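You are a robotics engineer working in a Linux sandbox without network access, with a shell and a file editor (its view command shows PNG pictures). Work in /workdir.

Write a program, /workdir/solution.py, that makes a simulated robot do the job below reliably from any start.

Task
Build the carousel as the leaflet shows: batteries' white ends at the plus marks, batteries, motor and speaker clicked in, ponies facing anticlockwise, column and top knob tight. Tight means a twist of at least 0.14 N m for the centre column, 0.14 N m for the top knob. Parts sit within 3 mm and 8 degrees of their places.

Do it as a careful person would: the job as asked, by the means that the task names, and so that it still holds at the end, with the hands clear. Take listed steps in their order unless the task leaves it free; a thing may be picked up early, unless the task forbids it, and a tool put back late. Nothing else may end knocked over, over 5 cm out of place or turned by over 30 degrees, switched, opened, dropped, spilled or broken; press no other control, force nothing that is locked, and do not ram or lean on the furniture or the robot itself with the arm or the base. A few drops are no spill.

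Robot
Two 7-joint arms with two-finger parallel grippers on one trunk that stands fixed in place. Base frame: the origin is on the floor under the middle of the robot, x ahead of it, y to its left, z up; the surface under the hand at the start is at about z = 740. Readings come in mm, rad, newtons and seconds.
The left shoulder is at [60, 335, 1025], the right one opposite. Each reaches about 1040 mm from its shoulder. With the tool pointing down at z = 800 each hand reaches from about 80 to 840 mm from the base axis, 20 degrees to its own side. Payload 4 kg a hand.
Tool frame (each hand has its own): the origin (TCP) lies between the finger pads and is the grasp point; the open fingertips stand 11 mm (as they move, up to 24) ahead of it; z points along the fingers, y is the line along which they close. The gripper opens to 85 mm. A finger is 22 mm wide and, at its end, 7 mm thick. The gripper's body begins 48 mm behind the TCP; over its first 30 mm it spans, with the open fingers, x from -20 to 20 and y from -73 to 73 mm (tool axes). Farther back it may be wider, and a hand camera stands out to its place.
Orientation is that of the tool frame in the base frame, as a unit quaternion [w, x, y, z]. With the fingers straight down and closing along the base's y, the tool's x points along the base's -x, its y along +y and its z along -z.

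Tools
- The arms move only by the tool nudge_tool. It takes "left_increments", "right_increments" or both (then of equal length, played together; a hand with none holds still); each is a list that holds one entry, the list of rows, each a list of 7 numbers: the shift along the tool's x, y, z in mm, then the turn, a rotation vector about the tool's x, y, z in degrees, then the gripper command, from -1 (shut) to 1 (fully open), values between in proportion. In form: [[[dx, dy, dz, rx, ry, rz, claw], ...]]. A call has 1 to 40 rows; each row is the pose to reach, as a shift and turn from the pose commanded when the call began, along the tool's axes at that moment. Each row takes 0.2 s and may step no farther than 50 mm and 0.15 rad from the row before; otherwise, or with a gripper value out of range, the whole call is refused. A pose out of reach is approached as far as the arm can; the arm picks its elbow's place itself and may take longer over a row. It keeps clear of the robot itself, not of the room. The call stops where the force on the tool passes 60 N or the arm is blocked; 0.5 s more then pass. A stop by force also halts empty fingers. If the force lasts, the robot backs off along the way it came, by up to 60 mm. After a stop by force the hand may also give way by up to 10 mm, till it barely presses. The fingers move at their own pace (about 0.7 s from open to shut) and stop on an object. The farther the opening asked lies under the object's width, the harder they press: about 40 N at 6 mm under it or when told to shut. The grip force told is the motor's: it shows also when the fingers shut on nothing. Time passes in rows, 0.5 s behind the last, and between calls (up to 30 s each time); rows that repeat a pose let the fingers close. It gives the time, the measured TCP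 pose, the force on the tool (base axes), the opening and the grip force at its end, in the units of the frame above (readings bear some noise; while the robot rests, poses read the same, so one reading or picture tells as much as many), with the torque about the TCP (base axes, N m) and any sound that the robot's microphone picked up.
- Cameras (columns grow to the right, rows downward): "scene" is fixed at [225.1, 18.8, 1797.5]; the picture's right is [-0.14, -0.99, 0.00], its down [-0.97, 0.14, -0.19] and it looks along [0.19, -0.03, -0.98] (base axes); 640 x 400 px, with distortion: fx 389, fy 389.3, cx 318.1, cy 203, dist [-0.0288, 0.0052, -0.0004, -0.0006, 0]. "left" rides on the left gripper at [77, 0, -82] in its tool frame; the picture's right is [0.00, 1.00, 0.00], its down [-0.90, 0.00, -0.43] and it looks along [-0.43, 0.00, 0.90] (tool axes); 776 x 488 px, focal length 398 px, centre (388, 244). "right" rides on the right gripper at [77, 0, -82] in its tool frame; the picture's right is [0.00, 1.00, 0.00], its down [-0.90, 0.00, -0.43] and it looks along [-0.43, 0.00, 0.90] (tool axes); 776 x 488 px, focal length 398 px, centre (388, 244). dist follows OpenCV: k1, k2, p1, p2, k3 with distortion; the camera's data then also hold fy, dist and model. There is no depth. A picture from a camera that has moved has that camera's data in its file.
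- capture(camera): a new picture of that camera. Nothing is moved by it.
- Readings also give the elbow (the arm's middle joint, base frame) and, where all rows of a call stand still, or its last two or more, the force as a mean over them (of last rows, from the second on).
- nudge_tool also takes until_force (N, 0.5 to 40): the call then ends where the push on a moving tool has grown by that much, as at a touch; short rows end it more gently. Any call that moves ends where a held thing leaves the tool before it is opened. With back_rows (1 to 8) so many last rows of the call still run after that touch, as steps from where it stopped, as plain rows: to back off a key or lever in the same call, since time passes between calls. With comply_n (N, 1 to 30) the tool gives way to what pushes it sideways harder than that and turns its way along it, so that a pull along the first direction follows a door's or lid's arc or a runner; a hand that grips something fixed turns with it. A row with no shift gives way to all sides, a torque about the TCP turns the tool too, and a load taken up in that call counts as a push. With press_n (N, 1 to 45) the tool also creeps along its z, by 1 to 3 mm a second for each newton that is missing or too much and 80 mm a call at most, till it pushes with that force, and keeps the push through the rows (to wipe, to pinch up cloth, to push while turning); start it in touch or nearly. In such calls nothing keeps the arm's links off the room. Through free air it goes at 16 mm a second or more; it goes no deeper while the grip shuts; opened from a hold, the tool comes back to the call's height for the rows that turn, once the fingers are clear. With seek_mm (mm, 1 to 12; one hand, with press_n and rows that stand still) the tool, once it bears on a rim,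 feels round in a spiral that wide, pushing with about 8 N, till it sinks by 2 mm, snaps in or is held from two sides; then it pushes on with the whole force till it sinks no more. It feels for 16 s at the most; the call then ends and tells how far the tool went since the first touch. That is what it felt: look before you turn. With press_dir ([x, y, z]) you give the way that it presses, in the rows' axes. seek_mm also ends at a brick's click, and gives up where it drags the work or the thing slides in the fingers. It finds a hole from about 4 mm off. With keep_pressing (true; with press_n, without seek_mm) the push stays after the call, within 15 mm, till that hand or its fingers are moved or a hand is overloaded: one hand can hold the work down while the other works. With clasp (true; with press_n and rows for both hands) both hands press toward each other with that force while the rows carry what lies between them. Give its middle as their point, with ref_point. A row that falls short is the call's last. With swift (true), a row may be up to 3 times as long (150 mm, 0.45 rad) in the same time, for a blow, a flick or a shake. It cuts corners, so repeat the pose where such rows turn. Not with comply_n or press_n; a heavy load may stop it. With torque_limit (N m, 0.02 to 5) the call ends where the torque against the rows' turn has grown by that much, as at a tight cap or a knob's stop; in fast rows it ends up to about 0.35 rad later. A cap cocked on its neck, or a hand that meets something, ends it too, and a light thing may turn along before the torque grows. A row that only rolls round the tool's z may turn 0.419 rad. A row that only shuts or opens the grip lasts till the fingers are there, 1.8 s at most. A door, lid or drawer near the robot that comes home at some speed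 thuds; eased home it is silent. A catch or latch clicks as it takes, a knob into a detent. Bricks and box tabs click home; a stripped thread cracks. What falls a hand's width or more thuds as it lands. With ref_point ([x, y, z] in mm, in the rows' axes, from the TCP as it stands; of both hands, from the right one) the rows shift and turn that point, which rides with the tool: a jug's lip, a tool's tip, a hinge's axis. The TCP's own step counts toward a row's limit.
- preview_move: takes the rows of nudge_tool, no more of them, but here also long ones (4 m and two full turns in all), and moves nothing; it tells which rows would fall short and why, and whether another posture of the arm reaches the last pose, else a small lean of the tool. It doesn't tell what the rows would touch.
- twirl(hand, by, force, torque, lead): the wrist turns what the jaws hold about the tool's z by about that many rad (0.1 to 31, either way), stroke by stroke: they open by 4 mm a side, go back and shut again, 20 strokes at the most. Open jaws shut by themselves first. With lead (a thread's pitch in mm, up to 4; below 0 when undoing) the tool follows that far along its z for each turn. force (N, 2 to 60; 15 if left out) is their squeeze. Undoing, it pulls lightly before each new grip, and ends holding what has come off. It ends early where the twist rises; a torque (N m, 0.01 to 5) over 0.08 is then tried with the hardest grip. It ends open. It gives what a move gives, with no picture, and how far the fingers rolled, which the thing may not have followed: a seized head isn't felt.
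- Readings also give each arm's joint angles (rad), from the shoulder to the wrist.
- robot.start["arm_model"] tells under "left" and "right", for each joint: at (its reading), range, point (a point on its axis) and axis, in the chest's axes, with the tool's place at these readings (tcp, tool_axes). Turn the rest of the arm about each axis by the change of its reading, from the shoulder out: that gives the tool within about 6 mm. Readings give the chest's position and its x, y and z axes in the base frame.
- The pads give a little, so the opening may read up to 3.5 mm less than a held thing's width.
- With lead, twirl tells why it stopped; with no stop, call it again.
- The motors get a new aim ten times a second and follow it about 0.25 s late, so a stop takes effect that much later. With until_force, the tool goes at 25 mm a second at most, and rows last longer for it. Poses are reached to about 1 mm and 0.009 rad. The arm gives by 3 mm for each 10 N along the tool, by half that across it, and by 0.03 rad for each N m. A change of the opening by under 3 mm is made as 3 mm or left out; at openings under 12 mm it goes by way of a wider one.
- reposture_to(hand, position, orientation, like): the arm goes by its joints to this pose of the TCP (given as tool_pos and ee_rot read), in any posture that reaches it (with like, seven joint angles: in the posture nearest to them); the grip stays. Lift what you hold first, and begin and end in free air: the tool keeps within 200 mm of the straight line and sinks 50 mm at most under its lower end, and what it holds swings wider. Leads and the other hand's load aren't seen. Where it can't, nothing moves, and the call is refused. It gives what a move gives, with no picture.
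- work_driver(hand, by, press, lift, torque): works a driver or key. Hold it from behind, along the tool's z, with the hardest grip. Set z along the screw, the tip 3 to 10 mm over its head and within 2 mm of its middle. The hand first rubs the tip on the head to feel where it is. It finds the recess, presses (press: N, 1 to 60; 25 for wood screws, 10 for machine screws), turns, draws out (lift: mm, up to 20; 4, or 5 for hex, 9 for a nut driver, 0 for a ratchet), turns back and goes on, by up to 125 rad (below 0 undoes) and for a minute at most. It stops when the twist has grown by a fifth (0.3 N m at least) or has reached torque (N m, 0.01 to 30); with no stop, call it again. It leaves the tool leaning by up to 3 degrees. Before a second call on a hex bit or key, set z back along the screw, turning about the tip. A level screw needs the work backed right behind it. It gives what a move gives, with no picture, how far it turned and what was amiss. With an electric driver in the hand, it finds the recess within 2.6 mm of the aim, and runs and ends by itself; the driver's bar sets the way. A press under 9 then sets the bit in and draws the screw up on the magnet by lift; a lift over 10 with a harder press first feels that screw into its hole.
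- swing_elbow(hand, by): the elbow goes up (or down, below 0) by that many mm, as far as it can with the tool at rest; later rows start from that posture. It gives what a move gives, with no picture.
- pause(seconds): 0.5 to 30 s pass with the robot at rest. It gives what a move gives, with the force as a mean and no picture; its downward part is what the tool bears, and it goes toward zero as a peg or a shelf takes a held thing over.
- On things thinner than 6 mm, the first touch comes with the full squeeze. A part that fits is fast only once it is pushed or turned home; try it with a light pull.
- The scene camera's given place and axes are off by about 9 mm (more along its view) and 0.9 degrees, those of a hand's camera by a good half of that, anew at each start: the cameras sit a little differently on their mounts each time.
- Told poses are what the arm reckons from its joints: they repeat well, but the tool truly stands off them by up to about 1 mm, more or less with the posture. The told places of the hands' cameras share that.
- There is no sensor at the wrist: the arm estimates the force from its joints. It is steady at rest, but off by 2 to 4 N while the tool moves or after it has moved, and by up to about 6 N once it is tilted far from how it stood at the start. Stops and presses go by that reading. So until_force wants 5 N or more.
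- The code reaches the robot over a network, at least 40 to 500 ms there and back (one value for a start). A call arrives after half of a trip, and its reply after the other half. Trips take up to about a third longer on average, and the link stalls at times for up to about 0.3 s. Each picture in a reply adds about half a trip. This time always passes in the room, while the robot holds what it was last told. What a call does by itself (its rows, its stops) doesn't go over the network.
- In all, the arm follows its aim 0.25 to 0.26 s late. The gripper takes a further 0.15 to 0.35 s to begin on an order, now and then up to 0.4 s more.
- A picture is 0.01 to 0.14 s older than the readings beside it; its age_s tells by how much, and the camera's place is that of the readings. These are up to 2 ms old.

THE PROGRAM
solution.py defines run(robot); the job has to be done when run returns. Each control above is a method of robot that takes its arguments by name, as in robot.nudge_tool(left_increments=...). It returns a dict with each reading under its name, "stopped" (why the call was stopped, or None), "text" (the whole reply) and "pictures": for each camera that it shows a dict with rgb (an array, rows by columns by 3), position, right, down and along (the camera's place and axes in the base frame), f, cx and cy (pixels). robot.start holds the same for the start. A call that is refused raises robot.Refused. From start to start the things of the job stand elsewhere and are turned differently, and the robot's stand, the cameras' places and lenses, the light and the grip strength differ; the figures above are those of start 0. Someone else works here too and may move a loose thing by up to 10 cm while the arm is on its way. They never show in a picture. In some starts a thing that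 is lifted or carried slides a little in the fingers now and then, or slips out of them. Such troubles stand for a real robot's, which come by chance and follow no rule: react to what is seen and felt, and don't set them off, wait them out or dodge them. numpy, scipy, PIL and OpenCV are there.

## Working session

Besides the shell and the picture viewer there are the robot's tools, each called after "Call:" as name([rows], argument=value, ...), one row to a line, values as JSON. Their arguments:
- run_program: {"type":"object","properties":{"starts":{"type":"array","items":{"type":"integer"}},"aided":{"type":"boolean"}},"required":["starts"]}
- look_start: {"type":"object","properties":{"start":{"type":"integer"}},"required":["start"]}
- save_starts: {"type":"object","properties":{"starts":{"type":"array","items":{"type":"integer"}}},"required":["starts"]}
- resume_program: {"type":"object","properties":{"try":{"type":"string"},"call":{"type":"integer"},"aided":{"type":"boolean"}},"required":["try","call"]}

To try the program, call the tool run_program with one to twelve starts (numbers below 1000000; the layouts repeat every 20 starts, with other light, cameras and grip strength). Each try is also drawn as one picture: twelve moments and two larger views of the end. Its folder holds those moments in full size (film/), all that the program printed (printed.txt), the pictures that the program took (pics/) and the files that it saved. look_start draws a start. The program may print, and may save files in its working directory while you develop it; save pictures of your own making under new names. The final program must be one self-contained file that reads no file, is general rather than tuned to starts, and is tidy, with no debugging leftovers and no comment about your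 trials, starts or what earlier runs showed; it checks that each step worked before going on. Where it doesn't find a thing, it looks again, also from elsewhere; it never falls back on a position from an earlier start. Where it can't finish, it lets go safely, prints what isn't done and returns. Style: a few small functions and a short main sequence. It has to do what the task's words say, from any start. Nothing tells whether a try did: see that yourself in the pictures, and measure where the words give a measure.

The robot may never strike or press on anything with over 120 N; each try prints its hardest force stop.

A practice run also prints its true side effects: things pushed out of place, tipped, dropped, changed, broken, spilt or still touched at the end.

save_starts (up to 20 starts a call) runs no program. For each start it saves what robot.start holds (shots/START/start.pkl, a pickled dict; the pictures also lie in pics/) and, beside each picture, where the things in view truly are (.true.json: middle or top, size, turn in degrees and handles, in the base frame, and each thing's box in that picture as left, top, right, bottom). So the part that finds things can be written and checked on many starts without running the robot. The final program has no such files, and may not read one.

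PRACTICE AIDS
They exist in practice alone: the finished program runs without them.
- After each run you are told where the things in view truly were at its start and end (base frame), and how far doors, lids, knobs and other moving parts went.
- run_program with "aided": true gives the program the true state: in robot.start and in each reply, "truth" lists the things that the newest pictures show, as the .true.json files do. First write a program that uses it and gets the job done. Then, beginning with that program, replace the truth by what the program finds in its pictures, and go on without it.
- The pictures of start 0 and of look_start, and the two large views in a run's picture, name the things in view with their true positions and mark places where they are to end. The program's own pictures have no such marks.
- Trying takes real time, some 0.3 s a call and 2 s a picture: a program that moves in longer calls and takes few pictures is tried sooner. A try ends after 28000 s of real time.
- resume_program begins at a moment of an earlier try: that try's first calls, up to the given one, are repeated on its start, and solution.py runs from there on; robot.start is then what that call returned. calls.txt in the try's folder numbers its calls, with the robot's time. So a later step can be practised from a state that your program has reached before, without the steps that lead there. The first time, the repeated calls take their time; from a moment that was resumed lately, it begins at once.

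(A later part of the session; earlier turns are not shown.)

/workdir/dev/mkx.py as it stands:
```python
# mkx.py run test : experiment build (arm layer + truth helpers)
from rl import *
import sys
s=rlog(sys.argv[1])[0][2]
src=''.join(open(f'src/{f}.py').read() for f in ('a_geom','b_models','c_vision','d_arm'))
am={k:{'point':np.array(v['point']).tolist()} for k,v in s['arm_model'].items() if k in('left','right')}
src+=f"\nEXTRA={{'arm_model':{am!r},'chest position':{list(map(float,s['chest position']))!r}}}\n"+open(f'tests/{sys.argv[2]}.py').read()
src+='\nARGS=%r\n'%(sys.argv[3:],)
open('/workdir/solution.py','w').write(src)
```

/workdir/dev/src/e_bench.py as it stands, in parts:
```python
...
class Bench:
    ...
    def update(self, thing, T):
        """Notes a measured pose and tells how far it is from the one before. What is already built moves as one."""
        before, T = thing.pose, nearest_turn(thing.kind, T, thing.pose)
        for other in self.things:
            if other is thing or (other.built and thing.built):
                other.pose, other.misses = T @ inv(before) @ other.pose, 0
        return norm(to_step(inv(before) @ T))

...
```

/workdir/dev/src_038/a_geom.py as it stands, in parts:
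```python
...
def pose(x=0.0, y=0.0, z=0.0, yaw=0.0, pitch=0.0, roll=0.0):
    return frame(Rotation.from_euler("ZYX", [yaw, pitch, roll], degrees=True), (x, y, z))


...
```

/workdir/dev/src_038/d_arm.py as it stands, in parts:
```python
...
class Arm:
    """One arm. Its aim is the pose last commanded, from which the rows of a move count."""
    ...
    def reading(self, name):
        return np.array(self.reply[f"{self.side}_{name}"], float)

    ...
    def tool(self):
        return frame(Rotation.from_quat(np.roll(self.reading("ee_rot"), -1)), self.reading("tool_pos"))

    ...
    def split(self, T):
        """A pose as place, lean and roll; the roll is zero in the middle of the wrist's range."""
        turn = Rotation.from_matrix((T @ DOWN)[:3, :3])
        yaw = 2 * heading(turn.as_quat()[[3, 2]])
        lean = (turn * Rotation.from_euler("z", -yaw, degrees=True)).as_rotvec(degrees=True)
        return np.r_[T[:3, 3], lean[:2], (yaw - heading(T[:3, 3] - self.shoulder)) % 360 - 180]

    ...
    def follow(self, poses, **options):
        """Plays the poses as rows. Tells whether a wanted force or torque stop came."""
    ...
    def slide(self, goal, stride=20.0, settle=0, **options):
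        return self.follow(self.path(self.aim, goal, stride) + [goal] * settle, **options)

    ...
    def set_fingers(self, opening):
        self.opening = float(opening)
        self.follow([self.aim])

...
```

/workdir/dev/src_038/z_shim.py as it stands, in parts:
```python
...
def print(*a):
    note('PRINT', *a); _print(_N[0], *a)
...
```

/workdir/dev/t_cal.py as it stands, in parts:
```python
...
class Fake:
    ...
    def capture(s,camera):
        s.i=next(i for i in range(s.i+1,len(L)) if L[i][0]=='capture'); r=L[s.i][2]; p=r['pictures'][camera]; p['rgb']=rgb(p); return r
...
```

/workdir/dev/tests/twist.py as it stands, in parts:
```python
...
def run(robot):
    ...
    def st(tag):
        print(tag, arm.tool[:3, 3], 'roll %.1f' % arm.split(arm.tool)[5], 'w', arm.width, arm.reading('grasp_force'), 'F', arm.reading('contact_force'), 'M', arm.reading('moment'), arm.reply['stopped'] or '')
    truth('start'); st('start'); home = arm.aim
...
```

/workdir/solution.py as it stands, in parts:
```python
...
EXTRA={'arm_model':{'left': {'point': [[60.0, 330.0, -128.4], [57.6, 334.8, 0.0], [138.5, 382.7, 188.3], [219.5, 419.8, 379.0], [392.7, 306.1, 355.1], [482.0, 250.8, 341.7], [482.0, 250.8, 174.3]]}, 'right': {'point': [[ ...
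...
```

Call:
resume_program(try="041_start201", call=536, aided=true)

```text
start 201: the program ran to its end; ended at 1387 s after 75 calls; force stops 0; side effects: none; picture: runs/043_start201/film.png
truly, at the start (base frame, mm): carousel base middle [625.0, 18.0, 768.0], turned -85.0 degrees; crown gear middle [476.0, 26.0, 748.0], turned -24.0 degrees; turntable middle [667.0, 214.0, 748.0], turned 76.0 degrees; pony middle [403.0, 296.0, 787.0], turned -54.0 degrees; pony middle [441.0, 243.0, 787.0], turned -54.0 degrees; pony middle [480.0, 189.0, 787.0], turned -54.0 degrees; pony middle [443.0, 325.0, 787.0], turned -54.0 degrees; pony middle [482.0, 272.0, 787.0], turned -54.0 degrees; pony middle [521.0, 218.0, 787.0], turned -54.0 degrees; striped canopy middle [650.0, -198.0, 760.0], turned -99.0 degrees; collar middle [490.0, -68.0, 744.0], turned 60.0 degrees; battery middle [480.0, -345.0, 747.0], turned 27.0 degrees; battery middle [504.0, -263.0, 747.0], turned -17.0 degrees; carousel motor middle [482.0, 94.0, 747.0], turned -47.0 degrees; speaker middle [429.0, 93.0, 746.0], turned 80.0 degrees; centre column middle [668.0, -349.0, 801.0], turned -56.0 degrees
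truly, at the end (base frame, mm): carousel base middle [626.0, 17.0, 768.0], turned -87.0 degrees; crown gear middle [626.0, 18.0, 762.0], turned -87.0 degrees; turntable middle [626.0, 17.0, 778.0], turned 93.0 degrees; pony middle [578.0, 42.0, 816.0], turned -117.0 degrees; pony middle [581.0, -12.0, 816.0], turned -56.0 degrees; pony middle [629.0, -36.0, 816.0], turned 3.0 degrees; pony middle [671.0, 47.0, 816.0], turned 123.0 degrees; pony middle [623.0, 71.0, 816.0], turned -176.0 degrees; pony middle [674.0, -7.0, 816.0], turned 62.0 degrees; striped canopy middle [625.0, 18.0, 872.0], turned -93.0 degrees; collar middle [625.0, 17.0, 896.0], turned 57.0 degrees; battery middle [624.0, 60.0, 756.0], turned -87.0 degrees; carousel motor middle [663.0, 20.0, 752.0], turned -87.0 degrees; speaker middle [576.0, 15.0, 750.0], turned 114.0 degrees; top knob middle [626.0, 17.0, 915.0], turned 58.0 degrees; cell rest middle [457.0, -145.0, 745.0], turned -90.0 degrees
p 15 per row 1 limit 0.3
shut [625.3  18.3 926.5] roll 100.4 w 22.0 24.0 F [ 0.3 -1.   0.1] M [0.17 0.13 0.01] 
turned [625.4  18.2 926.4] roll 97.5 w 22.0 24.2 F [-0.1 -0.9 -0.4] M [0.24 0.12 0.13] stopped in row 6 (right hand): the torque grew by the amount asked; the commanded pose is now the measured one
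open [625.5  18.2 926.4] roll 97.5 w 30.8 0.1 F [ 0.1 -0.9 -0.5] M [0.23 0.13 0.14] 
    twist -0.01
     [('carous', [626.0, 18.0, 768.0], -85.0), ('stripe', [625.0, 18.0, 872.0], -89.0), ('centre', [626.0, 18.0, 847.0], -42.0)]
step [625.2  18.5 926.6] roll 100.1 w 22.0 24.0 F [-0.4 -2.   3.6] M [0.3  0.18 0.17] 
step [625.2  18.5 926.6] roll 99.4 w 22.0 23.7 F [-1.  -1.9  3.6] M [0.34 0.07 0.19] 
step [625.2  18.5 926.5] roll 98.6 w 22.0 24.0 F [-0.8 -1.7  3.3] M [0.3  0.12 0.15] 
step [625.2  18.6 926.5] roll 98.2 w 22.0 23.5 F [-0.6 -1.6  3.4] M [0.31 0.16 0.17] 
step [625.1  18.6 926.5] roll 97.4 w 22.0 24.1 F [-0.4 -1.   2.8] M [0.27 0.13 0.15] 
step [625.1  18.6 926.5] roll 96.7 w 22.0 23.8 F [-0.2 -0.9  2.9] M [0.26 0.13 0.13] 
step [625.1  18.6 926.5] roll 96.1 w 22.0 24.1 F [-0.5 -0.6  2.5] M [0.22 0.11 0.13] 
step [625.1  18.6 926.4] roll 95.2 w 22.0 23.6 F [-0.8  0.   2.9] M [0.14 0.13 0.13] 
step [625.2  18.5 926.4] roll 94.4 w 22.0 24.0 F [-1.  -0.2  2.4] M [0.13 0.1  0.15] 
step [625.2  18.5 926.4] roll 94.1 w 22.0 23.4 F [-1.1 -0.2  2.8] M [0.11 0.16 0.2 ] 
pause [625.2  18.5 926.4] roll 93.9 w 22.0 23.7 F [-0.8  0.1  2.3] M [0.12 0.14 0.11] 
pause [625.2  18.5 926.4] roll 93.8 w 22.0 24.1 F [-0.8  0.1  2.4] M [0.14 0.14 0.09] 
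pause [625.2  18.5 926.4] roll 93.8 w 22.0 23.8 F [-0.7  0.1  2.4] M [0.13 0.17 0.09] 
open [625.2  18.4 923.5] roll 93.6 w 30.8 0.0 F [ 0.2  1.1 -0.6] M [0.01 0.21 0.08] 
     [('carous', [626.0, 18.0, 768.0], -86.0), ('stripe', [625.0, 18.0, 872.0], -91.0), ('centre', [626.0, 18.0, 847.0], -43.0)]
twirl [625.1  18.4 923.8] roll 70.7 w 33.1 0.0 F [ 1.  -0.1 -1.4] M [-0.04  0.58  0.08] 
007]
right_contact_force: [1.0, -0.1, -1.4]
right_mean force: [1.12, -0.2, -1.48]
right_moment: [-0.04, 0.58, 0.08]
right_grip_width: 33.1
right_grasp_force: 0.0
right_joint angles: [0.473, 0.988, -0.25, 0.682, 0.201, 1.478, 1.162]
right_elbow: [375.1, -175.1, 1258.0]
chest position: [0.1, 0.0, 1025.0]
chest axes: [[1.0, 0.0, 0.0], [0.0, 1.0, 0.0], [0.0, 0.0, 1.0]]
fingers rolled: 0.401
strokes: 1
    twirl [('carous', [626.0, 17.0, 768.0], -87.0), ('stripe', [625.0, 18.0, 872.0], -93.0), ('centre', [626.0, 17.0, 847.0], -45.0)]
```

```bash
cd /workdir/dev && sed 's/; the commanded.*//; s/\[[0-9.]*, [0-9.]*, [0-9.]*\], //g' /workdir/runs/043_start201/printed.txt | head -68 | cut -c1-150
```

```text
    start [('carous', -83.0), ('stripe', -85.0), ('centre', -38.0)]
start [625.1  18.4 926.7] roll 100.4 w 30.8 0.0 F [ 1.4 -0.9  0.1] M [0.27 0.35 0.01] 
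== press 5 sweep 15 per row 5 limit 0.7
shut [625.2  18.5 926.9] roll 100.4 w 21.6 24.3 F [ 1.3 -0.9  0.4] M [0.23 0.34 0.02] 
turned [625.2  18.  925. ] roll 85.4 w 22.0 23.7 F [-0.6 -0.4 10.7] M [0.03 0.23 0.14] 
open [625.2  17.9 924.9] roll 85.4 w 30.0 0.0 F [ 0.5 -0.3  1.5] M [ 0.01  0.2  -0.01] 
    twist 0.15
     [('carous', -83.0), ('stripe', -85.0), ('centre', -39.0)]
== press 5 sweep 15 per row 5 limit 0.7
shut [625.4  18.3 922.2] roll 100.2 w 21.6 23.4 F [ 2.3 -0.2  1. ] M [0.32 0.03 0.08] 
turned [625.2  18.  921.8] roll 85.4 w 22.0 23.6 F [ 1.8 -0.3  5.8] M [0.   0.2  0.06] 
open [625.1  17.9 921.7] roll 85.4 w 30.0 0.1 F [ 0.6 -0.9 -0.5] M [ 0.1   0.13 -0.07] 
    twist 0.13
     [('carous', -83.0), ('stripe', -86.0), ('centre', -39.0)]
== press 2 sweep 15 per row 5 limit 0.7
shut [624.9  18.6 927.3] roll 100.3 w 22.0 24.2 F [-1.  -2.2 -0.3] M [ 0.13  0.22 -0.08] 
turned [625.2  17.9 927.1] roll 85.8 w 22.0 23.8 F [-1.1 -2.7  2.4] M [0.13 0.21 0.05] 
open [624.8  18.8 925.2] roll 85.0 w 30.0 0.1 F [-0.1 -1.5  0.2] M [ 0.2   0.21 -0.13] 
    twist 0.18
     [('carous', -84.0), ('stripe', -86.0), ('centre', -40.0)]
== press 0 sweep 15 per row 5 limit 0.7
shut [624.7  19.  926.2] roll 100.3 w 22.0 23.4 F [ 0.2 -0.9  0.7] M [0.01 0.04 0.01] 
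turned [624.8  18.6 926.1] roll 85.5 w 21.6 23.9 F [ 0.2 -0.8 -0.6] M [0.19 0.16 0.11] 
open [624.8  18.6 926.1] roll 84.9 w 30.0 0.0 F [ 0.1 -0.7 -0.7] M [ 0.22  0.13 -0.02] 
    twist 0.13
     [('carous', -85.0), ('stripe', -88.0), ('centre', -41.0)]
== press 8 sweep 15 per row 5 limit 0.7
shut [625.2  18.4 926.9] roll 100.2 w 22.0 23.9 F [-0.8 -2.2  1.1] M [0.1  0.12 0.06] 
turned [625.1  17.9 925.4] roll 85.8 w 21.6 23.8 F [-2.2 -2.5  7.6] M [ 0.    0.41 -0.01] 
open [625.1  17.9 925.5] roll 85.6 w 30.0 0.0 F [ 0.2 -0.7 -0.5] M [ 0.04  0.31 -0.18] 
    twist 0.17
     [('carous', -85.0), ('stripe', -88.0), ('centre', -41.0)]
== press 5 sweep 3 per row 1 limit 0.7
shut [625.2  18.5 926.7] roll 100.4 w 22.0 23.4 F [-0.3 -0.9  0.5] M [ 0.27  0.06 -0.07] 
turned [625.3  18.5 926.5] roll 97.8 w 22.0 24.0 F [-1.9 -2.9  6.6] M [ 0.15 -0.06  0.08] 
open [625.3  18.5 926.5] roll 97.8 w 30.8 0.1 F [-0.7 -1.9  0.2] M [ 0.2  -0.08 -0.04] 
    twist 0.12
     [('carous', -85.0), ('stripe', -89.0), ('centre', -42.0)]
== press 5 sweep 6 per row 1 limit 0.7
shut [625.   18.6 926.9] roll 100.1 w 22.0 23.5 F [1.2 0.2 0.6] M [ 0.3   0.04 -0.06] 
turned [624.8  18.5 926.5] roll 94.6 w 22.0 23.6 F [0.5 0.1 6.6] M [ 0.27  0.19 -0.11] 
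open [624.8  18.4 926.4] roll 94.6 w 30.4 0.0 F [ 0.6 -0.9  0.7] M [ 0.24  0.17 -0.22] 
    twist 0.11
     [('carous', -85.0), ('stripe', -89.0), ('centre', -42.0)]
== press 3 sweep 15 per row 1 limit 0.15
shut [625.4  18.3 926.6] roll 100.6 w 22.0 23.8 F [ 1.  -1.8  0. ] M [ 0.28  0.32 -0.15] 
turned [625.4  18.3 926.5] roll 100.4 w 22.0 23.8 F [ 1.  -1.5  1.1] M [ 0.15  0.18 -0.17] stopped in row 4 (right hand): the torque grew by the amoun
open [625.3  18.3 926.4] roll 100.4 w 30.8 0.0 F [ 0.9 -1.4  0.6] M [ 0.14  0.18 -0.13] 
    twist -0.04
     [('carous', -85.0), ('stripe', -89.0), ('centre', -42.0)]
== press 3 sweep 15 per row 1 limit 0.2
shut [625.4  18.3 926.6] roll 100.4 w 22.0 23.3 F [ 0.8 -1.3  0.9] M [ 0.15  0.19 -0.12] 
turned [625.4  18.3 926.5] roll 99.5 w 22.0 23.3 F [ 0.6 -1.7  0.9] M [ 0.26  0.07 -0.1 ] stopped in row 5 (right hand): the torque grew by the amount
open [625.4  18.3 926.5] roll 99.6 w 30.8 0.0 F [ 0.5 -1.7  0.8] M [0.28 0.06 0.  ] 
    twist -0.10
     [('carous', -85.0), ('stripe', -89.0), ('centre', -42.0)]
== press 3 sweep 15 per row 1 limit 0.25
shut [625.4  18.3 926.5] roll 100.6 w 22.0 23.9 F [-0.2 -1.5  0.5] M [ 0.27  0.08 -0.02] 
turned [625.4  18.2 926.5] roll 99.9 w 22.0 23.6 F [ 0.2 -1.3  0.6] M [ 0.2   0.13 -0.02] stopped in row 5 (right hand): the torque grew by the amount
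open [625.4  18.2 926.4] roll 99.9 w 30.8 0.1 F [ 0.1 -1.2  0.4] M [0.21 0.14 0.06] 
    twist -0.08
     [('carous', -85.0), ('stripe', -89.0), ('centre', -42.0)]
== press 3 sweep 15 per row 1 limit 0.3
shut [625.3  18.3 926.5] roll 100.4 w 22.0 24.0 F [ 0.3 -1.   0.1] M [0.17 0.13 0.01] 
turned [625.4  18.2 926.4] roll 97.5 w 22.0 24.2 F [-0.1 -0.9 -0.4] M [0.24 0.12 0.13] stopped in row 6 (right hand): the torque grew by the amount as
open [625.5  18.2 926.4] roll 97.5 w 30.8 0.1 F [ 0.1 -0.9 -0.5] M [0.23 0.13 0.14] 
    twist -0.01
     [('carous', -85.0), ('stripe', -89.0), ('centre', -42.0)]
```

```bash
cd /workdir/dev && grep "stroke\|gripped centre" /workdir/runs/038_start78/notes.txt | head -10; grep -h "gripped centre" /workdir/runs/0{2[5-7],30,38}*/notes.txt | awk '{print $NF}' | sort -n | tr '\n' ' '; sed -i 's/for press, sweep, per, limit in .*/for press, sweep, per, limit in [(5, 15, 7.5, .7)] * 8 + [(9, 15, 7.5, .9)] * 3:/; /arm.slide(home); arm.set_fingers(0); s = pose(z=-3)/,$d' tests/twist.py; python mkx.py 038_start78 twist; tail -12 /workdir/solution.py | cut -c1-150
```

```text
 189 gripped centre column 21.20 34.6
 196 stroke 4.63 [ 878.3  -130.05] 878.50 twist 0.03
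 200 stroke 145.28 [ 877.4  -130.48] 878.13 twist 0.09
 204 stroke 144.55 [878.   129.72] 877.36 twist 0.04
 208 stroke 129.65 [ 877.6  -129.81] 877.32 twist 0.03
 212 stroke 145.14 [ 877.4 -130.1] 876.60 twist 0.00
 216 stroke 144.90 [ 875.3  -130.03] 875.83 twist 0.02
 221 stroke 144.92 [875.4  -86.35] 875.07 twist 0.40
 402 stroke 2.78 [ 932.   -129.46] 932.30 twist 0.03
 406 stroke 145.48 [ 931.3  -130.19] 931.93 twist 0.01
24.0 25.0 25.2 26.8 27.5 27.6 28.9 29.5 31.5 31.8 32.8 32.9 33.1 33.3 34.0 34.3 34.6 34.9 35.0 35.5 35.8 35.9 36.1 36.6 37.1 37.4 38.0 39.6 39.9 40.0 40.9 43.0 43.7         print('   ', tag, [(t['name'][:6], t['centre'], t['yaw']) for t in r['truth'] if t['name'] in ('top knob', 'carousel base', 'striped canopy', 
    def st(tag):
        print(tag, arm.tool[:3, 3], 'roll %.1f' % arm.split(arm.tool)[5], 'w', arm.width, arm.reading('grasp_force'), 'F', arm.reading('contact_force'
    truth('start'); st('start'); home = arm.aim
    for press, sweep, per, limit in [(5, 15, 7.5, .7)] * 8 + [(9, 15, 7.5, .9)] * 3:
        print('== press', press, 'sweep', sweep, 'per row', per, 'limit', limit)
        arm.slide(home); arm.set_fingers(0); st('shut')
        s = pose(z=-press) @ arm.aim
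        arm.follow([s @ pose(yaw=a) for a in np.r_[0, np.arange(0, sweep + .1, per)]], torque_limit=limit); st('turned'); m = arm.reading('moment')[2]
        arm.set_fingers(30); st('open'); print('    twist %.2f' % (m - arm.reading('moment')[2])); truth('')

ARGS=[]
```

```bash
cd /workdir/runs && grep "gripped centre.* 4[0-9]\.[0-9]$" 0{2[5-7],30,38}*/notes.txt; for r in $(grep -l "gripped centre.* 43\.[0-9]$" 0{2[5-7],30,38}*/notes.txt); do echo $r; grep stroke $r; done; grep -il crack */notes.txt */printed.txt; sed -i "s/arm.reply\['stopped'\] or '')/arm.reply['stopped'] or '', [l for l in arm.reply['text'].split('\\\\n') if 'heard' in l])/" /workdir/dev/tests/twist.py; cd /workdir/dev; python mkx.py 038_start78 twist; grep heard /workdir/solution.py
```

```text
025_start13/notes.txt: 160 gripped centre column 21.60 40.9
025_start154/notes.txt: 179 gripped centre column 21.80 40.0
026_start18/notes.txt: 292 gripped centre column 21.20 43.0
030_start105/notes.txt: 225 gripped centre column 21.20 43.7
026_start18/notes.txt
030_start105/notes.txt
 233 stroke 6.73 [ 875.5  -129.47] 876.10 twist 0.02
 237 stroke 145.41 [ 875.2  -129.88] 875.72 twist 0.01
 241 stroke 144.90 [ 874.2 -129.9] 874.96 twist 0.01
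 245 stroke 144.82 [ 872.6  -129.79] 874.19 twist 0.00
 249 stroke 145.45 [ 873.7  -130.21] 873.43 twist 0.02
 254 stroke 144.74 [872.1  -92.51] 872.66 twist 0.24
 437 stroke 2.05 [ 933.1  -129.75] 933.40 twist 0.01
 442 stroke 145.22 [932.9  100.35] 933.03 twist 0.02
 446 stroke 100.26 [ 932.7 -129.8] 932.91 twist -0.03
 450 stroke 145.21 [ 931.6  -129.84] 932.27 twist 0.00
 454 stroke 144.84 [ 931.7  -129.76] 931.51 twist 0.02
 458 stroke 144.99 [ 930.9  -129.99] 930.74 twist 0.03
 463 stroke 145.20 [929.2  -61.49] 929.98 twist 0.02
 468 stroke 145.19 [928.8  -64.74] 929.40 twist 0.01
 472 stroke 144.83 [ 928.8  -129.61] 928.82 twist -0.02
 477 stroke 145.17 [ 926.3  -135.04] 928.06 twist 0.27
        print(tag, arm.tool[:3, 3], 'roll %.1f' % arm.split(arm.tool)[5], 'w', arm.width, arm.reading('grasp_force'), 'F', arm.reading('contact_force'), 'M', arm.reading('moment'), arm.reply['stopped'] or '', [l for l in arm.reply['text'].split('\n') if 'heard' in l])
```

Call:
resume_program(try="030_start105", call=254, aided=true)

```text
start 105: the program ran to its end; ended at 756 s after 56 calls; force stops 0; side effects: none; picture: runs/044_start105/film.png
truly, at the start (base frame, mm): carousel base middle [595.0, 105.0, 768.0], turned 92.0 degrees; crown gear middle [305.0, 264.0, 748.0], turned -75.0 degrees; turntable middle [593.0, 405.0, 748.0], turned 60.0 degrees; pony middle [362.0, 472.0, 787.0], turned -79.0 degrees; pony middle [374.0, 408.0, 787.0], turned -79.0 degrees; pony middle [387.0, 343.0, 787.0], turned -79.0 degrees; pony middle [411.0, 482.0, 787.0], turned -79.0 degrees; pony middle [423.0, 417.0, 787.0], turned -79.0 degrees; pony middle [436.0, 352.0, 787.0], turned -79.0 degrees; striped canopy middle [613.0, -88.0, 760.0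], turned -5.0 degrees; collar middle [457.0, 31.0, 744.0], turned -109.0 degrees; battery middle [457.0, -127.0, 747.0], turned -93.0 degrees; battery middle [328.0, -250.0, 747.0], turned -31.0 degrees; carousel motor middle [277.0, 138.0, 747.0], turned 9.0 degrees; speaker middle [451.0, 182.0, 746.0], turned 137.0 degrees; centre column middle [502.0, -210.0, 801.0], turned -109.0 degrees
truly, at the end (base frame, mm): carousel base middle [603.0, 98.0, 768.0], turned 0.0 degrees; turntable middle [603.0, 98.0, 778.0], turned -120.0 degrees; pony middle [362.0, 472.0, 787.0], turned -79.0 degrees; pony middle [374.0, 408.0, 787.0], turned -79.0 degrees; pony middle [387.0, 343.0, 787.0], turned -79.0 degrees; pony middle [411.0, 482.0, 787.0], turned -79.0 degrees; pony middle [423.0, 417.0, 787.0], turned -79.0 degrees; pony middle [436.0, 352.0, 787.0], turned -79.0 degrees; striped canopy middle [613.0, -88.0, 760.0], turned -5.0 degrees; collar middle [457.0, 31.0, 744.0], turned -109.0 degrees; speaker middle [604.0, 48.0, 750.0], turned 62.0 degrees; centre column middle [603.0, 98.0, 847.0], turned 159.0 degrees; top knob middle [397.0, -187.0, 755.0], turned 78.0 degrees; leaflet middle [819.0, 182.0, 873.0], turned -88.0 degrees; cell rest middle [357.0, 5.0, 745.0], turned -90.0 degrees; pony stand middle [399.0, 413.0, 747.0], turned -79.0 degrees
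.  -0.2] M [ 0.12 -0.22 -0.12]  []
    twist 0.29
     [('carous', [601.0, 101.0, 768.0], 32.0), ('stripe', [613.0, -88.0, 760.0], -5.0), ('centre', [601.0, 101.0, 847.0], -168.0)]
== press 5 sweep 15 per row 7.5 limit 0.7
shut [599.1 103.4 871. ] roll -92.4 w 21.6 43.8 F [ 0.5 -0.3  0. ] M [ 0.12 -0.02 -0.04]  []
turned [599.6 102.8 870.9] roll -106.6 w 21.6 43.3 F [-0.9 -0.9  4.7] M [-0.13  0.    0.23]  []
open [599.7 102.8 870.9] roll -106.7 w 29.6 0.0 F [-0.5 -0.2 -0.5] M [-0.04 -0.16 -0.1 ]  []
    twist 0.33
     [('carous', [601.0, 99.0, 768.0], 19.0), ('stripe', [613.0, -88.0, 760.0], -5.0), ('centre', [601.0, 99.0, 847.0], 179.0)]
== press 5 sweep 15 per row 7.5 limit 0.7
shut [598.6 103.2 872.8] roll -92.7 w 21.2 43.9 F [-2.  -2.8  1.3] M [ 0.24  0.04 -0.16]  []
turned [600.5 103.3 872.5] roll -106.8 w 21.2 43.9 F [ 0.4 -1.9  5.4] M [0.04 0.   0.16]  []
open [600.5 103.4 872.5] roll -106.9 w 29.6 0.1 F [ 0.1 -1.  -0.3] M [ 0.16 -0.12 -0.12]  []
    twist 0.28
     [('carous', [602.0, 99.0, 768.0], 8.0), ('stripe', [613.0, -88.0, 760.0], -5.0), ('centre', [602.0, 99.0, 847.0], 167.0)]
== press 9 sweep 15 per row 7.5 limit 0.9
shut [598.8 103.8 872.6] roll -92.1 w 21.6 43.9 F [-2.  -1.4  0.8] M [-0.05 -0.03 -0.08]  []
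turned [601.  105.4 872.3] roll -106.2 w 21.6 43.8 F [1.5 2.4 9.6] M [-0.36  0.1   0.11]  []
open [601.1 105.3 872.2] roll -106.2 w 30.0 0.1 F [-0.6  0.1 -0.5] M [-0.07 -0.14 -0.15]  []
    twist 0.26
     [('carous', [604.0, 99.0, 768.0], 3.0), ('stripe', [613.0, -88.0, 760.0], -5.0), ('centre', [604.0, 99.0, 847.0], 162.0)]
== press 9 sweep 15 per row 7.5 limit 0.9
shut [600.6 103.  872.3] roll -92.2 w 21.2 43.7 F [ 0.8  2.  -0.6] M [-0.1  -0.17  0.01]  []
turned [600.9 104.  871.8] roll -106.7 w 21.6 43.4 F [0.6 0.4 9.3] M [-0.22 -0.16  0.31]  []
open [600.8 103.9 871.7] roll -106.8 w 30.0 0.1 F [-0.7 -0.3 -0.3] M [-0.01 -0.24 -0.06]  []
    twist 0.37
     [('carous', [603.0, 98.0, 768.0], 1.0), ('stripe', [613.0, -88.0, 760.0], -5.0), ('centre', [603.0, 98.0, 847.0], 160.0)]
== press 9 sweep 15 per row 7.5 limit 0.9
shut [598.9 103.3 872. ] roll -92.3 w 21.2 44.1 F [-0.1  0.1 -0.1] M [-0.07 -0.05 -0.16]  []
turned [600.2 104.9 871.3] roll -106.3 w 21.6 43.6 F [0.9 0.3 8.5] M [-0.17 -0.04  0.26]  []
open [600.3 104.9 871.4] roll -106.5 w 30.0 0.1 F [-0.8 -0.3 -0.1] M [ 0.05 -0.23 -0.1 ]  []
    twist 0.36
     [('carous', [603.0, 98.0, 768.0], 0.0), ('stripe', [613.0, -88.0, 760.0], -5.0), ('centre', [603.0, 98.0, 847.0], 159.0)]
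```

Call:
resume_program(try="030_start105", call=477, aided=true)

```text
start 105: the program ran to its end; ended at 1297 s after 56 calls; force stops 0; side effects: none; picture: runs/045_start105/film.png
truly, at the start (base frame, mm): carousel base middle [595.0, 105.0, 768.0], turned 92.0 degrees; crown gear middle [305.0, 264.0, 748.0], turned -75.0 degrees; turntable middle [593.0, 405.0, 748.0], turned 60.0 degrees; pony middle [362.0, 472.0, 787.0], turned -79.0 degrees; pony middle [374.0, 408.0, 787.0], turned -79.0 degrees; pony middle [387.0, 343.0, 787.0], turned -79.0 degrees; pony middle [411.0, 482.0, 787.0], turned -79.0 degrees; pony middle [423.0, 417.0, 787.0], turned -79.0 degrees; pony middle [436.0, 352.0, 787.0], turned -79.0 degrees; striped canopy middle [613.0, -88.0, 760.0], turned -5.0 degrees; collar middle [457.0, 31.0, 744.0], turned -109.0 degrees; battery middle [457.0, -127.0, 747.0], turned -93.0 degrees; battery middle [328.0, -250.0, 747.0], turned -31.0 degrees; carousel motor middle [277.0, 138.0, 747.0], turned 9.0 degrees; speaker middle [451.0, 182.0, 746.0], turned 137.0 degrees; centre column middle [502.0, -210.0, 801.0], turned -109.0 degrees
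truly, at the end (base frame, mm): carousel base middle [600.0, 105.0, 768.0], turned 82.0 degrees; turntable middle [600.0, 105.0, 778.0], turned -38.0 degrees; pony middle [650.0, 126.0, 816.0], turned 113.0 degrees; pony middle [593.0, 52.0, 816.0], turned -7.0 degrees; pony middle [643.0, 72.0, 816.0], turned 53.0 degrees; pony middle [550.0, 85.0, 816.0], turned -68.0 degrees; pony middle [428.0, 417.0, 787.0], turned -79.0 degrees; pony middle [436.0, 352.0, 787.0], turned -79.0 degrees; striped canopy middle [610.0, -90.0, 760.0], turned -5.0 degrees; centre column middle [600.0, 105.0, 847.0], turned -110.0 degrees; top knob middle [394.0, -188.0, 755.0], turned 76.0 degrees; leaflet middle [819.0, 182.0, 873.0], turned -88.0 degrees; bridge plate middle [447.0, -495.0, 746.0], turned -93.0 degrees; cell rest middle [357.0, 5.0, 745.0], turned -90.0 degrees; winch case middle [547.0, -490.0, 763.0], turned -88.0 degrees; pony stand middle [398.0, 413.0, 747.0], turned -79.0 degrees
]
== press 5 sweep 15 per row 7.5 limit 0.7
shut [598.7 102.7 922.8] roll 90.7 w 5.6 41.7 F [ 2.8  1.1 -0.4] M [-0.28  0.   -0.08]  []
turned [598.2 103.1 922.7] roll 75.8 w 5.2 41.5 F [1.4 2.4 8.9] M [-0.25  0.11  0.23]  []
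open [598.2 102.9 922.8] roll 75.8 w 30.0 0.0 F [1.6 2.8 1.9] M [-0.29  0.06  0.17]  []
    twist 0.06
     [('carous', [600.0, 105.0, 768.0], 82.0), ('stripe', [610.0, -90.0, 760.0], -5.0), ('centre', [600.0, 105.0, 847.0], -110.0), ('top kn', [394.0, -188.0, 755.0], 76.0)]
== press 5 sweep 15 per row 7.5 limit 0.7
shut [598.1 103.  924.1] roll 90.8 w 5.6 41.4 F [2.5 0.9 0.1] M [-0.28 -0.06 -0.01]  []
turned [597.9 103.4 923.7] roll 75.7 w 5.2 41.8 F [ 4.  -0.1  7.3] M [-0.19  0.06  0.01]  []
open [597.9 103.4 923.6] roll 75.7 w 30.0 0.1 F [1.6 1.4 1.1] M [-0.2   0.08 -0.05]  []
    twist 0.06
     [('carous', [600.0, 105.0, 768.0], 82.0), ('stripe', [610.0, -90.0, 760.0], -5.0), ('centre', [600.0, 105.0, 847.0], -110.0), ('top kn', [394.0, -188.0, 755.0], 76.0)]
== press 9 sweep 15 per row 7.5 limit 0.9
shut [598.4 103.1 923.5] roll 90.6 w 5.6 42.0 F [2.5 1.3 0.9] M [-0.24  0.05 -0.13]  []
turned [598.2 103.3 923.1] roll 75.8 w 5.2 41.0 F [ 1.1  2.4 13.9] M [-0.15  0.25  0.02]  []
open [598.1 103.3 923.1] roll 75.8 w 30.0 0.0 F [3.1 1.8 1.2] M [-0.23  0.23 -0.04]  []
    twist 0.06
     [('carous', [600.0, 105.0, 768.0], 82.0), ('stripe', [610.0, -90.0, 760.0], -5.0), ('centre', [600.0, 105.0, 847.0], -110.0), ('top kn', [394.0, -188.0, 755.0], 76.0)]
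== press 9 sweep 15 per row 7.5 limit 0.9
shut [598.  102.2 924.4] roll 90.3 w 5.6 41.3 F [3.8 1.4 0.4] M [-0.17  0.17 -0.06]  []
turned [597.6 102.6 924. ] roll 75.7 w 5.6 42.2 F [-3.5  1.8 15.8] M [-0.13 -0.1   0.07]  []
open [597.5 102.4 923.8] roll 75.7 w 30.0 0.0 F [-0.2  1.2  1.6] M [-0.15 -0.19  0.02]  []
    twist 0.05
     [('carous', [600.0, 105.0, 768.0], 82.0), ('stripe', [610.0, -90.0, 760.0], -5.0), ('centre', [600.0, 105.0, 847.0], -110.0), ('top kn', [394.0, -188.0, 755.0], 76.0)]
== press 9 sweep 15 per row 7.5 limit 0.9
shut [598.5 102.8 924.7] roll 90.9 w 5.6 41.2 F [0.7 1.5 1.5] M [-0.08 -0.11  0.1 ]  []
turned [598.  103.2 924.4] roll 76.3 w 5.6 41.5 F [-2.9  1.9 14.4] M [-0.1  -0.08  0.17]  []
open [598.  103.2 924.4] roll 76.2 w 30.0 0.1 F [1.  1.4 0.8] M [-0.21 -0.15  0.13]  []
    twist 0.04
     [('carous', [600.0, 105.0, 768.0], 82.0), ('stripe', [610.0, -90.0, 760.0], -5.0), ('centre', [600.0, 105.0, 847.0], -110.0), ('top kn', [394.0, -188.0, 755.0], 76.0)]
```

```bash
cd /workdir/runs; for r in 044_start105 045_start105; do echo $r; sed 's/; the commanded.*//; s/\[[0-9.]*, [0-9.]*, [0-9.]*\], //g' $r/printed.txt | grep -v "^shut\|^open\|^==" | cut -c1-130; done
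```

```text
044_start105
    start [('carous', 83.0), ('stripe', [613.0, -88.0, 760.0], -5.0), ('centre', -110.0)]
start [599.7 103.3 872.2] roll -92.3 w 29.6 0.0 F [ 0.2 -0.1 -0.4] M [ 0.02 -0.03 -0.09]  []
turned [599.4 104.  871.8] roll -106.9 w 21.6 44.1 F [-1.5 -1.8 10.8] M [-0.01 -0.01  0.38]  []
    twist 0.51
     [('carous', 82.0), ('stripe', [613.0, -88.0, 760.0], -5.0), ('centre', -117.0)]
turned [598.8 103.5 866.7] roll -107.3 w 21.2 44.0 F [ 0.1 -1.1  5.9] M [-0.11  0.06  0.34]  []
    twist 0.42
     [('carous', 73.0), ('stripe', [613.0, -88.0, 760.0], -5.0), ('centre', -126.0)]
turned [600.5 103.9 873.2] roll -107.0 w 21.6 43.4 F [ 0.  -2.2  6.2] M [0.14 0.08 0.17]  []
    twist 0.26
     [('carous', 59.0), ('stripe', [613.0, -88.0, 760.0], -5.0), ('centre', -140.0)]
turned [600.  102.3 872. ] roll -106.4 w 21.2 43.9 F [-0.3 -2.1  7.2] M [0.   0.15 0.24]  []
    twist 0.31
     [('carous', 54.0), ('stripe', [613.0, -88.0, 760.0], -5.0), ('centre', -146.0)]
turned [600.7 103.9 872.8] roll -106.4 w 21.6 43.9 F [ 0.4 -0.4  5.8] M [-0.13  0.04  0.23]  []
    twist 0.33
     [('carous', 40.0), ('stripe', [613.0, -88.0, 760.0], -5.0), ('centre', -160.0)]
turned [600.5 103.2 872.4] roll -106.7 w 21.2 43.4 F [ 0.  -2.2  5.9] M [ 0.01 -0.11  0.17]  []
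    twist 0.29
     [('carous', 32.0), ('stripe', [613.0, -88.0, 760.0], -5.0), ('centre', -168.0)]
turned [599.6 102.8 870.9] roll -106.6 w 21.6 43.3 F [-0.9 -0.9  4.7] M [-0.13  0.    0.23]  []
    twist 0.33
     [('carous', 19.0), ('stripe', [613.0, -88.0, 760.0], -5.0), ('centre', 179.0)]
turned [600.5 103.3 872.5] roll -106.8 w 21.2 43.9 F [ 0.4 -1.9  5.4] M [0.04 0.   0.16]  []
    twist 0.28
     [('carous', 8.0), ('stripe', [613.0, -88.0, 760.0], -5.0), ('centre', 167.0)]
turned [601.  105.4 872.3] roll -106.2 w 21.6 43.8 F [1.5 2.4 9.6] M [-0.36  0.1   0.11]  []
    twist 0.26
     [('carous', 3.0), ('stripe', [613.0, -88.0, 760.0], -5.0), ('centre', 162.0)]
turned [600.9 104.  871.8] roll -106.7 w 21.6 43.4 F [0.6 0.4 9.3] M [-0.22 -0.16  0.31]  []
    twist 0.37
     [('carous', 1.0), ('stripe', [613.0, -88.0, 760.0], -5.0), ('centre', 160.0)]
turned [600.2 104.9 871.3] roll -106.3 w 21.6 43.6 F [0.9 0.3 8.5] M [-0.17 -0.04  0.26]  []
    twist 0.36
     [('carous', 0.0), ('stripe', [613.0, -88.0, 760.0], -5.0), ('centre', 159.0)]
045_start105
    start [('carous', 82.0), ('stripe', [610.0, -90.0, 760.0], -5.0), ('centre', -110.0), ('top kn', [394.0, -188.0, 755.0], 76.0)
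start [598.  103.  923.8] roll 90.8 w 30.0 0.1 F [ 1.   2.8 -1.1] M [-0.47 -0.01  0.  ]  []
turned [598.  103.2 923.3] roll 75.7 w 5.2 41.5 F [-6.4  2.4 15.3] M [-0.09 -0.08  0.01]  []
    twist 0.06
     [('carous', 82.0), ('stripe', [610.0, -90.0, 760.0], -5.0), ('centre', -110.0), ('top kn', [394.0, -188.0, 755.0], 76.0)]
turned [598.8 103.5 919.1] roll 75.7 w 5.2 41.7 F [-2.9  3.4  7.9] M [-0.04  0.12  0.17]  []
    twist 0.05
     [('carous', 82.0), ('stripe', [610.0, -90.0, 760.0], -5.0), ('centre', -110.0), ('top kn', [394.0, -188.0, 755.0], 76.0)]
turned [598.  102.6 923.6] roll 76.1 w 5.2 41.9 F [1.  1.6 5.6] M [-0.16  0.21  0.18]  []
    twist 0.09
     [('carous', 82.0), ('stripe', [610.0, -90.0, 760.0], -5.0), ('centre', -110.0), ('top kn', [394.0, -188.0, 755.0], 76.0)]
turned [598.1 102.8 923.3] roll 75.8 w 5.2 41.6 F [0.1 2.  7.5] M [-0.21  0.18  0.11]  []
    twist 0.07
     [('carous', 82.0), ('stripe', [610.0, -90.0, 760.0], -5.0), ('centre', -110.0), ('top kn', [394.0, -188.0, 755.0], 76.0)]
turned [598.9 103.7 924.1] roll 76.0 w 5.2 41.4 F [-2.1  2.2  8.1] M [-0.24  0.   -0.01]  []
    twist 0.04
     [('carous', 82.0), ('stripe', [610.0, -90.0, 760.0], -5.0), ('centre', -110.0), ('top kn', [394.0, -188.0, 755.0], 76.0)]
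turned [598.  102.9 923.4] roll 76.0 w 5.2 42.1 F [-0.6  0.3  8.3] M [-0.01 -0.18  0.  ]  []
    twist 0.07
     [('carous', 82.0), ('stripe', [610.0, -90.0, 760.0], -5.0), ('centre', -110.0), ('top kn', [394.0, -188.0, 755.0], 76.0)]
turned [598.2 103.1 922.7] roll 75.8 w 5.2 41.5 F [1.4 2.4 8.9] M [-0.25  0.11  0.23]  []
    twist 0.06
     [('carous', 82.0), ('stripe', [610.0, -90.0, 760.0], -5.0), ('centre', -110.0), ('top kn', [394.0, -188.0, 755.0], 76.0)]
turned [597.9 103.4 923.7] roll 75.7 w 5.2 41.8 F [ 4.  -0.1  7.3] M [-0.19  0.06  0.01]  []
    twist 0.06
     [('carous', 82.0), ('stripe', [610.0, -90.0, 760.0], -5.0), ('centre', -110.0), ('top kn', [394.0, -188.0, 755.0], 76.0)]
turned [598.2 103.3 923.1] roll 75.8 w 5.2 41.0 F [ 1.1  2.4 13.9] M [-0.15  0.25  0.02]  []
    twist 0.06
     [('carous', 82.0), ('stripe', [610.0, -90.0, 760.0], -5.0), ('centre', -110.0), ('top kn', [394.0, -188.0, 755.0], 76.0)]
turned [597.6 102.6 924. ] roll 75.7 w 5.6 42.2 F [-3.5  1.8 15.8] M [-0.13 -0.1   0.07]  []
    twist 0.05
     [('carous', 82.0), ('stripe', [610.0, -90.0, 760.0], -5.0), ('centre', -110.0), ('top kn', [394.0, -188.0, 755.0], 76.0)]
turned [598.  103.2 924.4] roll 76.3 w 5.6 41.5 F [-2.9  1.9 14.4] M [-0.1  -0.08  0.17]  []
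    twist 0.04
     [('carous', 82.0), ('stripe', [610.0, -90.0, 760.0], -5.0), ('centre', -110.0), ('top kn', [394.0, -188.0, 755.0], 76.0)]
```

```bash
cd /workdir/dev && cat > tests/twist2.py <<'EOF'
np.set_printoptions(precision=2, suppress=True, linewidth=200)
def run(robot):
    robot.start.update(EXTRA)
    arm = min((Arm(robot, s) for s in ('left', 'right')), key=lambda a: a.tool[2, 3]); arm.opening = 30
    home = arm.aim
    def truth():
        arm.slide(pose(z=40) @ home); arm.slide(pose(-120, -220, 40) @ home, 40)
        y = {t['name']: t['yaw'] for t in robot.capture(camera='scene')['truth']}
        arm.slide(pose(z=40) @ home, 40, settle=2); arm.slide(home, 10, settle=2)
        return 'knob-base %s base %s' % ((y['top knob'] - y['carousel base']) % 360 if 'top knob' in y else None, y['carousel base'])
    print(truth())
    for press, sweep in [(5, 15), (5, -30), (5, -30)] + [(5, 15)] * 12:
        arm.set_fingers(0); s = pose(z=-press) @ arm.aim
        arm.follow([s @ pose(yaw=a) for a in np.r_[0, np.linspace(0, sweep, int(abs(sweep) / 8.3) + 2)]], torque_limit=0.7); m = arm.reading('moment')[2]
        arm.set_fingers(30); print(press, sweep, 'twist %.2f' % (m - arm.reading('moment')[2]), truth())
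EOF
python mkx.py 038_start74 twist2
```

```text
(no output)
```

Call:
resume_program(try="041_start201", call=536, aided=true)

```text
start 201: the program ran to its end; ended at 1497 s after 125 calls; force stops 0; side effects: none; picture: runs/046_start201/film.png
truly, at the start (base frame, mm): carousel base middle [625.0, 18.0, 768.0], turned -85.0 degrees; crown gear middle [476.0, 26.0, 748.0], turned -24.0 degrees; turntable middle [667.0, 214.0, 748.0], turned 76.0 degrees; pony middle [403.0, 296.0, 787.0], turned -54.0 degrees; pony middle [441.0, 243.0, 787.0], turned -54.0 degrees; pony middle [480.0, 189.0, 787.0], turned -54.0 degrees; pony middle [443.0, 325.0, 787.0], turned -54.0 degrees; pony middle [482.0, 272.0, 787.0], turned -54.0 degrees; pony middle [521.0, 218.0, 787.0], turned -54.0 degrees; striped canopy middle [650.0, -198.0, 760.0], turned -99.0 degrees; collar middle [490.0, -68.0, 744.0], turned 60.0 degrees; battery middle [480.0, -345.0, 747.0], turned 27.0 degrees; battery middle [504.0, -263.0, 747.0], turned -17.0 degrees; carousel motor middle [482.0, 94.0, 747.0], turned -47.0 degrees; speaker middle [429.0, 93.0, 746.0], turned 80.0 degrees; centre column middle [668.0, -349.0, 801.0], turned -56.0 degrees
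truly, at the end (base frame, mm): carousel base middle [625.0, 18.0, 768.0], turned -84.0 degrees; turntable middle [625.0, 18.0, 778.0], turned 96.0 degrees; pony middle [582.0, -14.0, 816.0], turned -53.0 degrees; pony middle [631.0, -36.0, 816.0], turned 6.0 degrees; striped canopy middle [625.0, 18.0, 872.0], turned -88.0 degrees; collar middle [625.0, 18.0, 896.0], turned 61.0 degrees; top knob middle [625.0, 18.0, 915.0], turned 69.0 degrees; cell rest middle [457.0, -145.0, 745.0], turned -90.0 degrees; leaflet middle [915.0, -37.0, 873.0], turned -88.0 degrees; pony stand middle [461.0, 257.0, 747.0], turned -54.0 degrees; green plug middle [577.0, 580.0, 747.0], turned -90.0 degrees
knob-base 156.0 base -83.0
5 15 twist 0.15 knob-base 155.0 base -83.0
5 -30 twist -0.14 knob-base 166.0 base -83.0
5 -30 twist -0.03 knob-base 188.0 base -83.0
5 15 twist 0.10 knob-base 173.0 base -83.0
5 15 twist 0.14 knob-base 168.0 base -83.0
5 15 twist 0.09 knob-base 165.0 base -83.0
5 15 twist 0.10 knob-base 162.0 base -84.0
5 15 twist 0.08 knob-base 158.0 base -84.0
5 15 twist 0.16 knob-base 157.0 base -84.0
5 15 twist 0.16 knob-base 156.0 base -84.0
5 15 twist 0.16 knob-base 155.0 base -84.0
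5 15 twist 0.19 knob-base 155.0 base -84.0
5 15 twist 0.17 knob-base 154.0 base -84.0
5 15 twist 0.16 knob-base 154.0 base -84.0
5 15 twist 0.18 knob-base 153.0 base -84.0
```

```bash
cd /workdir/dev && cat > tests/twist2.py <<'EOF'
np.set_printoptions(precision=2, suppress=True, linewidth=200)
def run(robot):
    robot.start.update(EXTRA)
    arm = min((Arm(robot, s) for s in ('left', 'right')), key=lambda a: a.tool[2, 3]); arm.opening = 30
    home = arm.aim
    def truth():
        arm.slide(pose(z=40) @ home); arm.slide(pose(-120, -220, 40) @ home, 40)
        y = {t['name']: t['yaw'] for t in robot.capture(camera='scene')['truth']}
        arm.slide(pose(z=40) @ home, 40, settle=2); arm.slide(home, 10, settle=2)
        return 'knob-base %s base %s' % ((y['top knob'] - y['carousel base']) % 360 if 'top knob' in y else None, y['carousel base'])
    def stroke(press, sweep, per, deep=0, look=True):
        if deep: arm.slide(pose(z=-deep) @ home, settle=1)
        arm.set_fingers(0); s = pose(z=-press) @ arm.aim
        arm.follow([s @ pose(yaw=a) for a in np.r_[0, np.linspace(0, sweep, int(abs(sweep) / per) + 2)]], torque_limit=0.7); m = arm.reading('moment')[2]
        arm.set_fingers(30); t = m - arm.reading('moment')[2]
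        print(press, sweep, per, deep, 'twist %.2f' % t, truth() if look else arm.slide(home, settle=2))
    for tag, args in [('long', (5, 60, 8.3)), ('fast', (5, 60, 23)), ('slow', (5, 15, 1)), ('nopress', (1, 60, 8.3)), ('deep', (1, 60, 8.3, 6))]:
        print('==', tag); stroke(1, -40, 8.3, look=False); stroke(1, -25, 8.3)
        for k in range(3): stroke(*args)
    print('== twirl'); stroke(1, -40, 8.3, look=False); stroke(1, -25, 8.3)
    for tq in (0.14, 0.18, 0.25, 0.35):
        r = arm.reply = robot.twirl(hand=arm.side, by=1.2, force=25, torque=tq, lead=1.0); arm.aim = arm.tool
        print(tq, [l for l in r['text'].split('\n') if not l.startswith(('t:', 'left_', 'right_', 'chest'))], truth())
EOF
python mkx.py 038_start74 twist2
```

```text
(no output)
```

Call:
resume_program(try="041_start201", call=536, aided=true)

```text
start 201: the program crashed; ended at 1539 s after 129 calls; force stops 1, the hardest at 60 N; side effects: ca finial is still touched; picture: runs/047_start201/film.png
truly, at the start (base frame, mm): carousel base middle [625.0, 18.0, 768.0], turned -85.0 degrees; crown gear middle [476.0, 26.0, 748.0], turned -24.0 degrees; turntable middle [667.0, 214.0, 748.0], turned 76.0 degrees; pony middle [403.0, 296.0, 787.0], turned -54.0 degrees; pony middle [441.0, 243.0, 787.0], turned -54.0 degrees; pony middle [480.0, 189.0, 787.0], turned -54.0 degrees; pony middle [443.0, 325.0, 787.0], turned -54.0 degrees; pony middle [482.0, 272.0, 787.0], turned -54.0 degrees; pony middle [521.0, 218.0, 787.0], turned -54.0 degrees; striped canopy middle [650.0, -198.0, 760.0], turned -99.0 degrees; collar middle [490.0, -68.0, 744.0], turned 60.0 degrees; battery middle [480.0, -345.0, 747.0], turned 27.0 degrees; battery middle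 [504.0, -263.0, 747.0], turned -17.0 degrees; carousel motor middle [482.0, 94.0, 747.0], turned -47.0 degrees; speaker middle [429.0, 93.0, 746.0], turned 80.0 degrees; centre column middle [668.0, -349.0, 801.0], turned -56.0 degrees
truly, at the end (base frame, mm): carousel base middle [623.0, 38.0, 768.0], turned -82.0 degrees; turntable middle [623.0, 38.0, 778.0], turned 97.0 degrees; pony middle [585.0, 4.0, 816.0], turned -53.0 degrees; pony middle [630.0, -16.0, 816.0], turned 7.0 degrees; striped canopy middle [622.0, 38.0, 872.0], turned -86.0 degrees; collar middle [622.0, 38.0, 896.0], turned 64.0 degrees; top knob middle [623.0, 38.0, 915.0], turned 65.0 degrees; cell rest middle [457.0, -145.0, 745.0], turned -90.0 degrees; leaflet middle [915.0, -37.0, 873.0], turned -88.0 degrees; pony stand middle [461.0, 257.0, 747.0], turned -54.0 degrees
== long
1 -40 8.3 0 twist -0.10 False
1 -25 8.3 0 twist -0.08 knob-base 198.0 base -82.0
5 60 8.3 0 twist 0.13 knob-base 157.0 base -84.0
5 60 8.3 0 twist 0.20 knob-base 155.0 base -85.0
5 60 8.3 0 twist 0.29 knob-base 153.0 base -85.0
== fast
1 -40 8.3 0 twist -0.23 False
1 -25 8.3 0 twist -0.11 knob-base 193.0 base -77.0
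5 60 23 0 twist 0.12 knob-base 157.0 base -84.0
5 60 23 0 twist 0.16 knob-base 148.0 base -84.0
5 60 23 0 twist 0.13 knob-base 147.0 base -93.0
== slow
1 -40 8.3 0 twist -0.17 False
1 -25 8.3 0 twist 0.02 knob-base 147.0 base -85.0
5 15 1 0 twist 0.01 knob-base 147.0 base -85.0
5 15 1 0 twist 0.00 knob-base 147.0 base -85.0
5 15 1 0 twist -0.01 knob-base 147.0 base -85.0
== nopress
1 -40 8.3 0 twist 0.09 False
1 -25 8.3 0 twist 0.03 knob-base 147.0 base -81.0
1 60 8.3 0 twist 0.14 knob-base 147.0 base -82.0
Traceback (most recent call last):
  File "solution.py", line 875, in run
    for k in range(3): stroke(*args)
                       ~~~~~~^^^^^^^
  File "solution.py", line 869, in stroke
    arm.set_fingers(0); s = pose(z=-press) @ arm.aim
    ~~~~~~~~~~~~~~~^^^
  File "solution.py", line 841, in set_fingers
    self.follow([self.aim])
    ~~~~~~~~~~~^^^^^^^^^^^^
  File "solution.py", line 821, in follow
    raise Trouble(f"the arm was stopped: {stop}")
<run_path>.Trouble: the arm was stopped: stopped in row 1 (right hand): the force on the tool passed its limit at 60 N (the readings are from after the stop); the commanded pose is now the measured one
```

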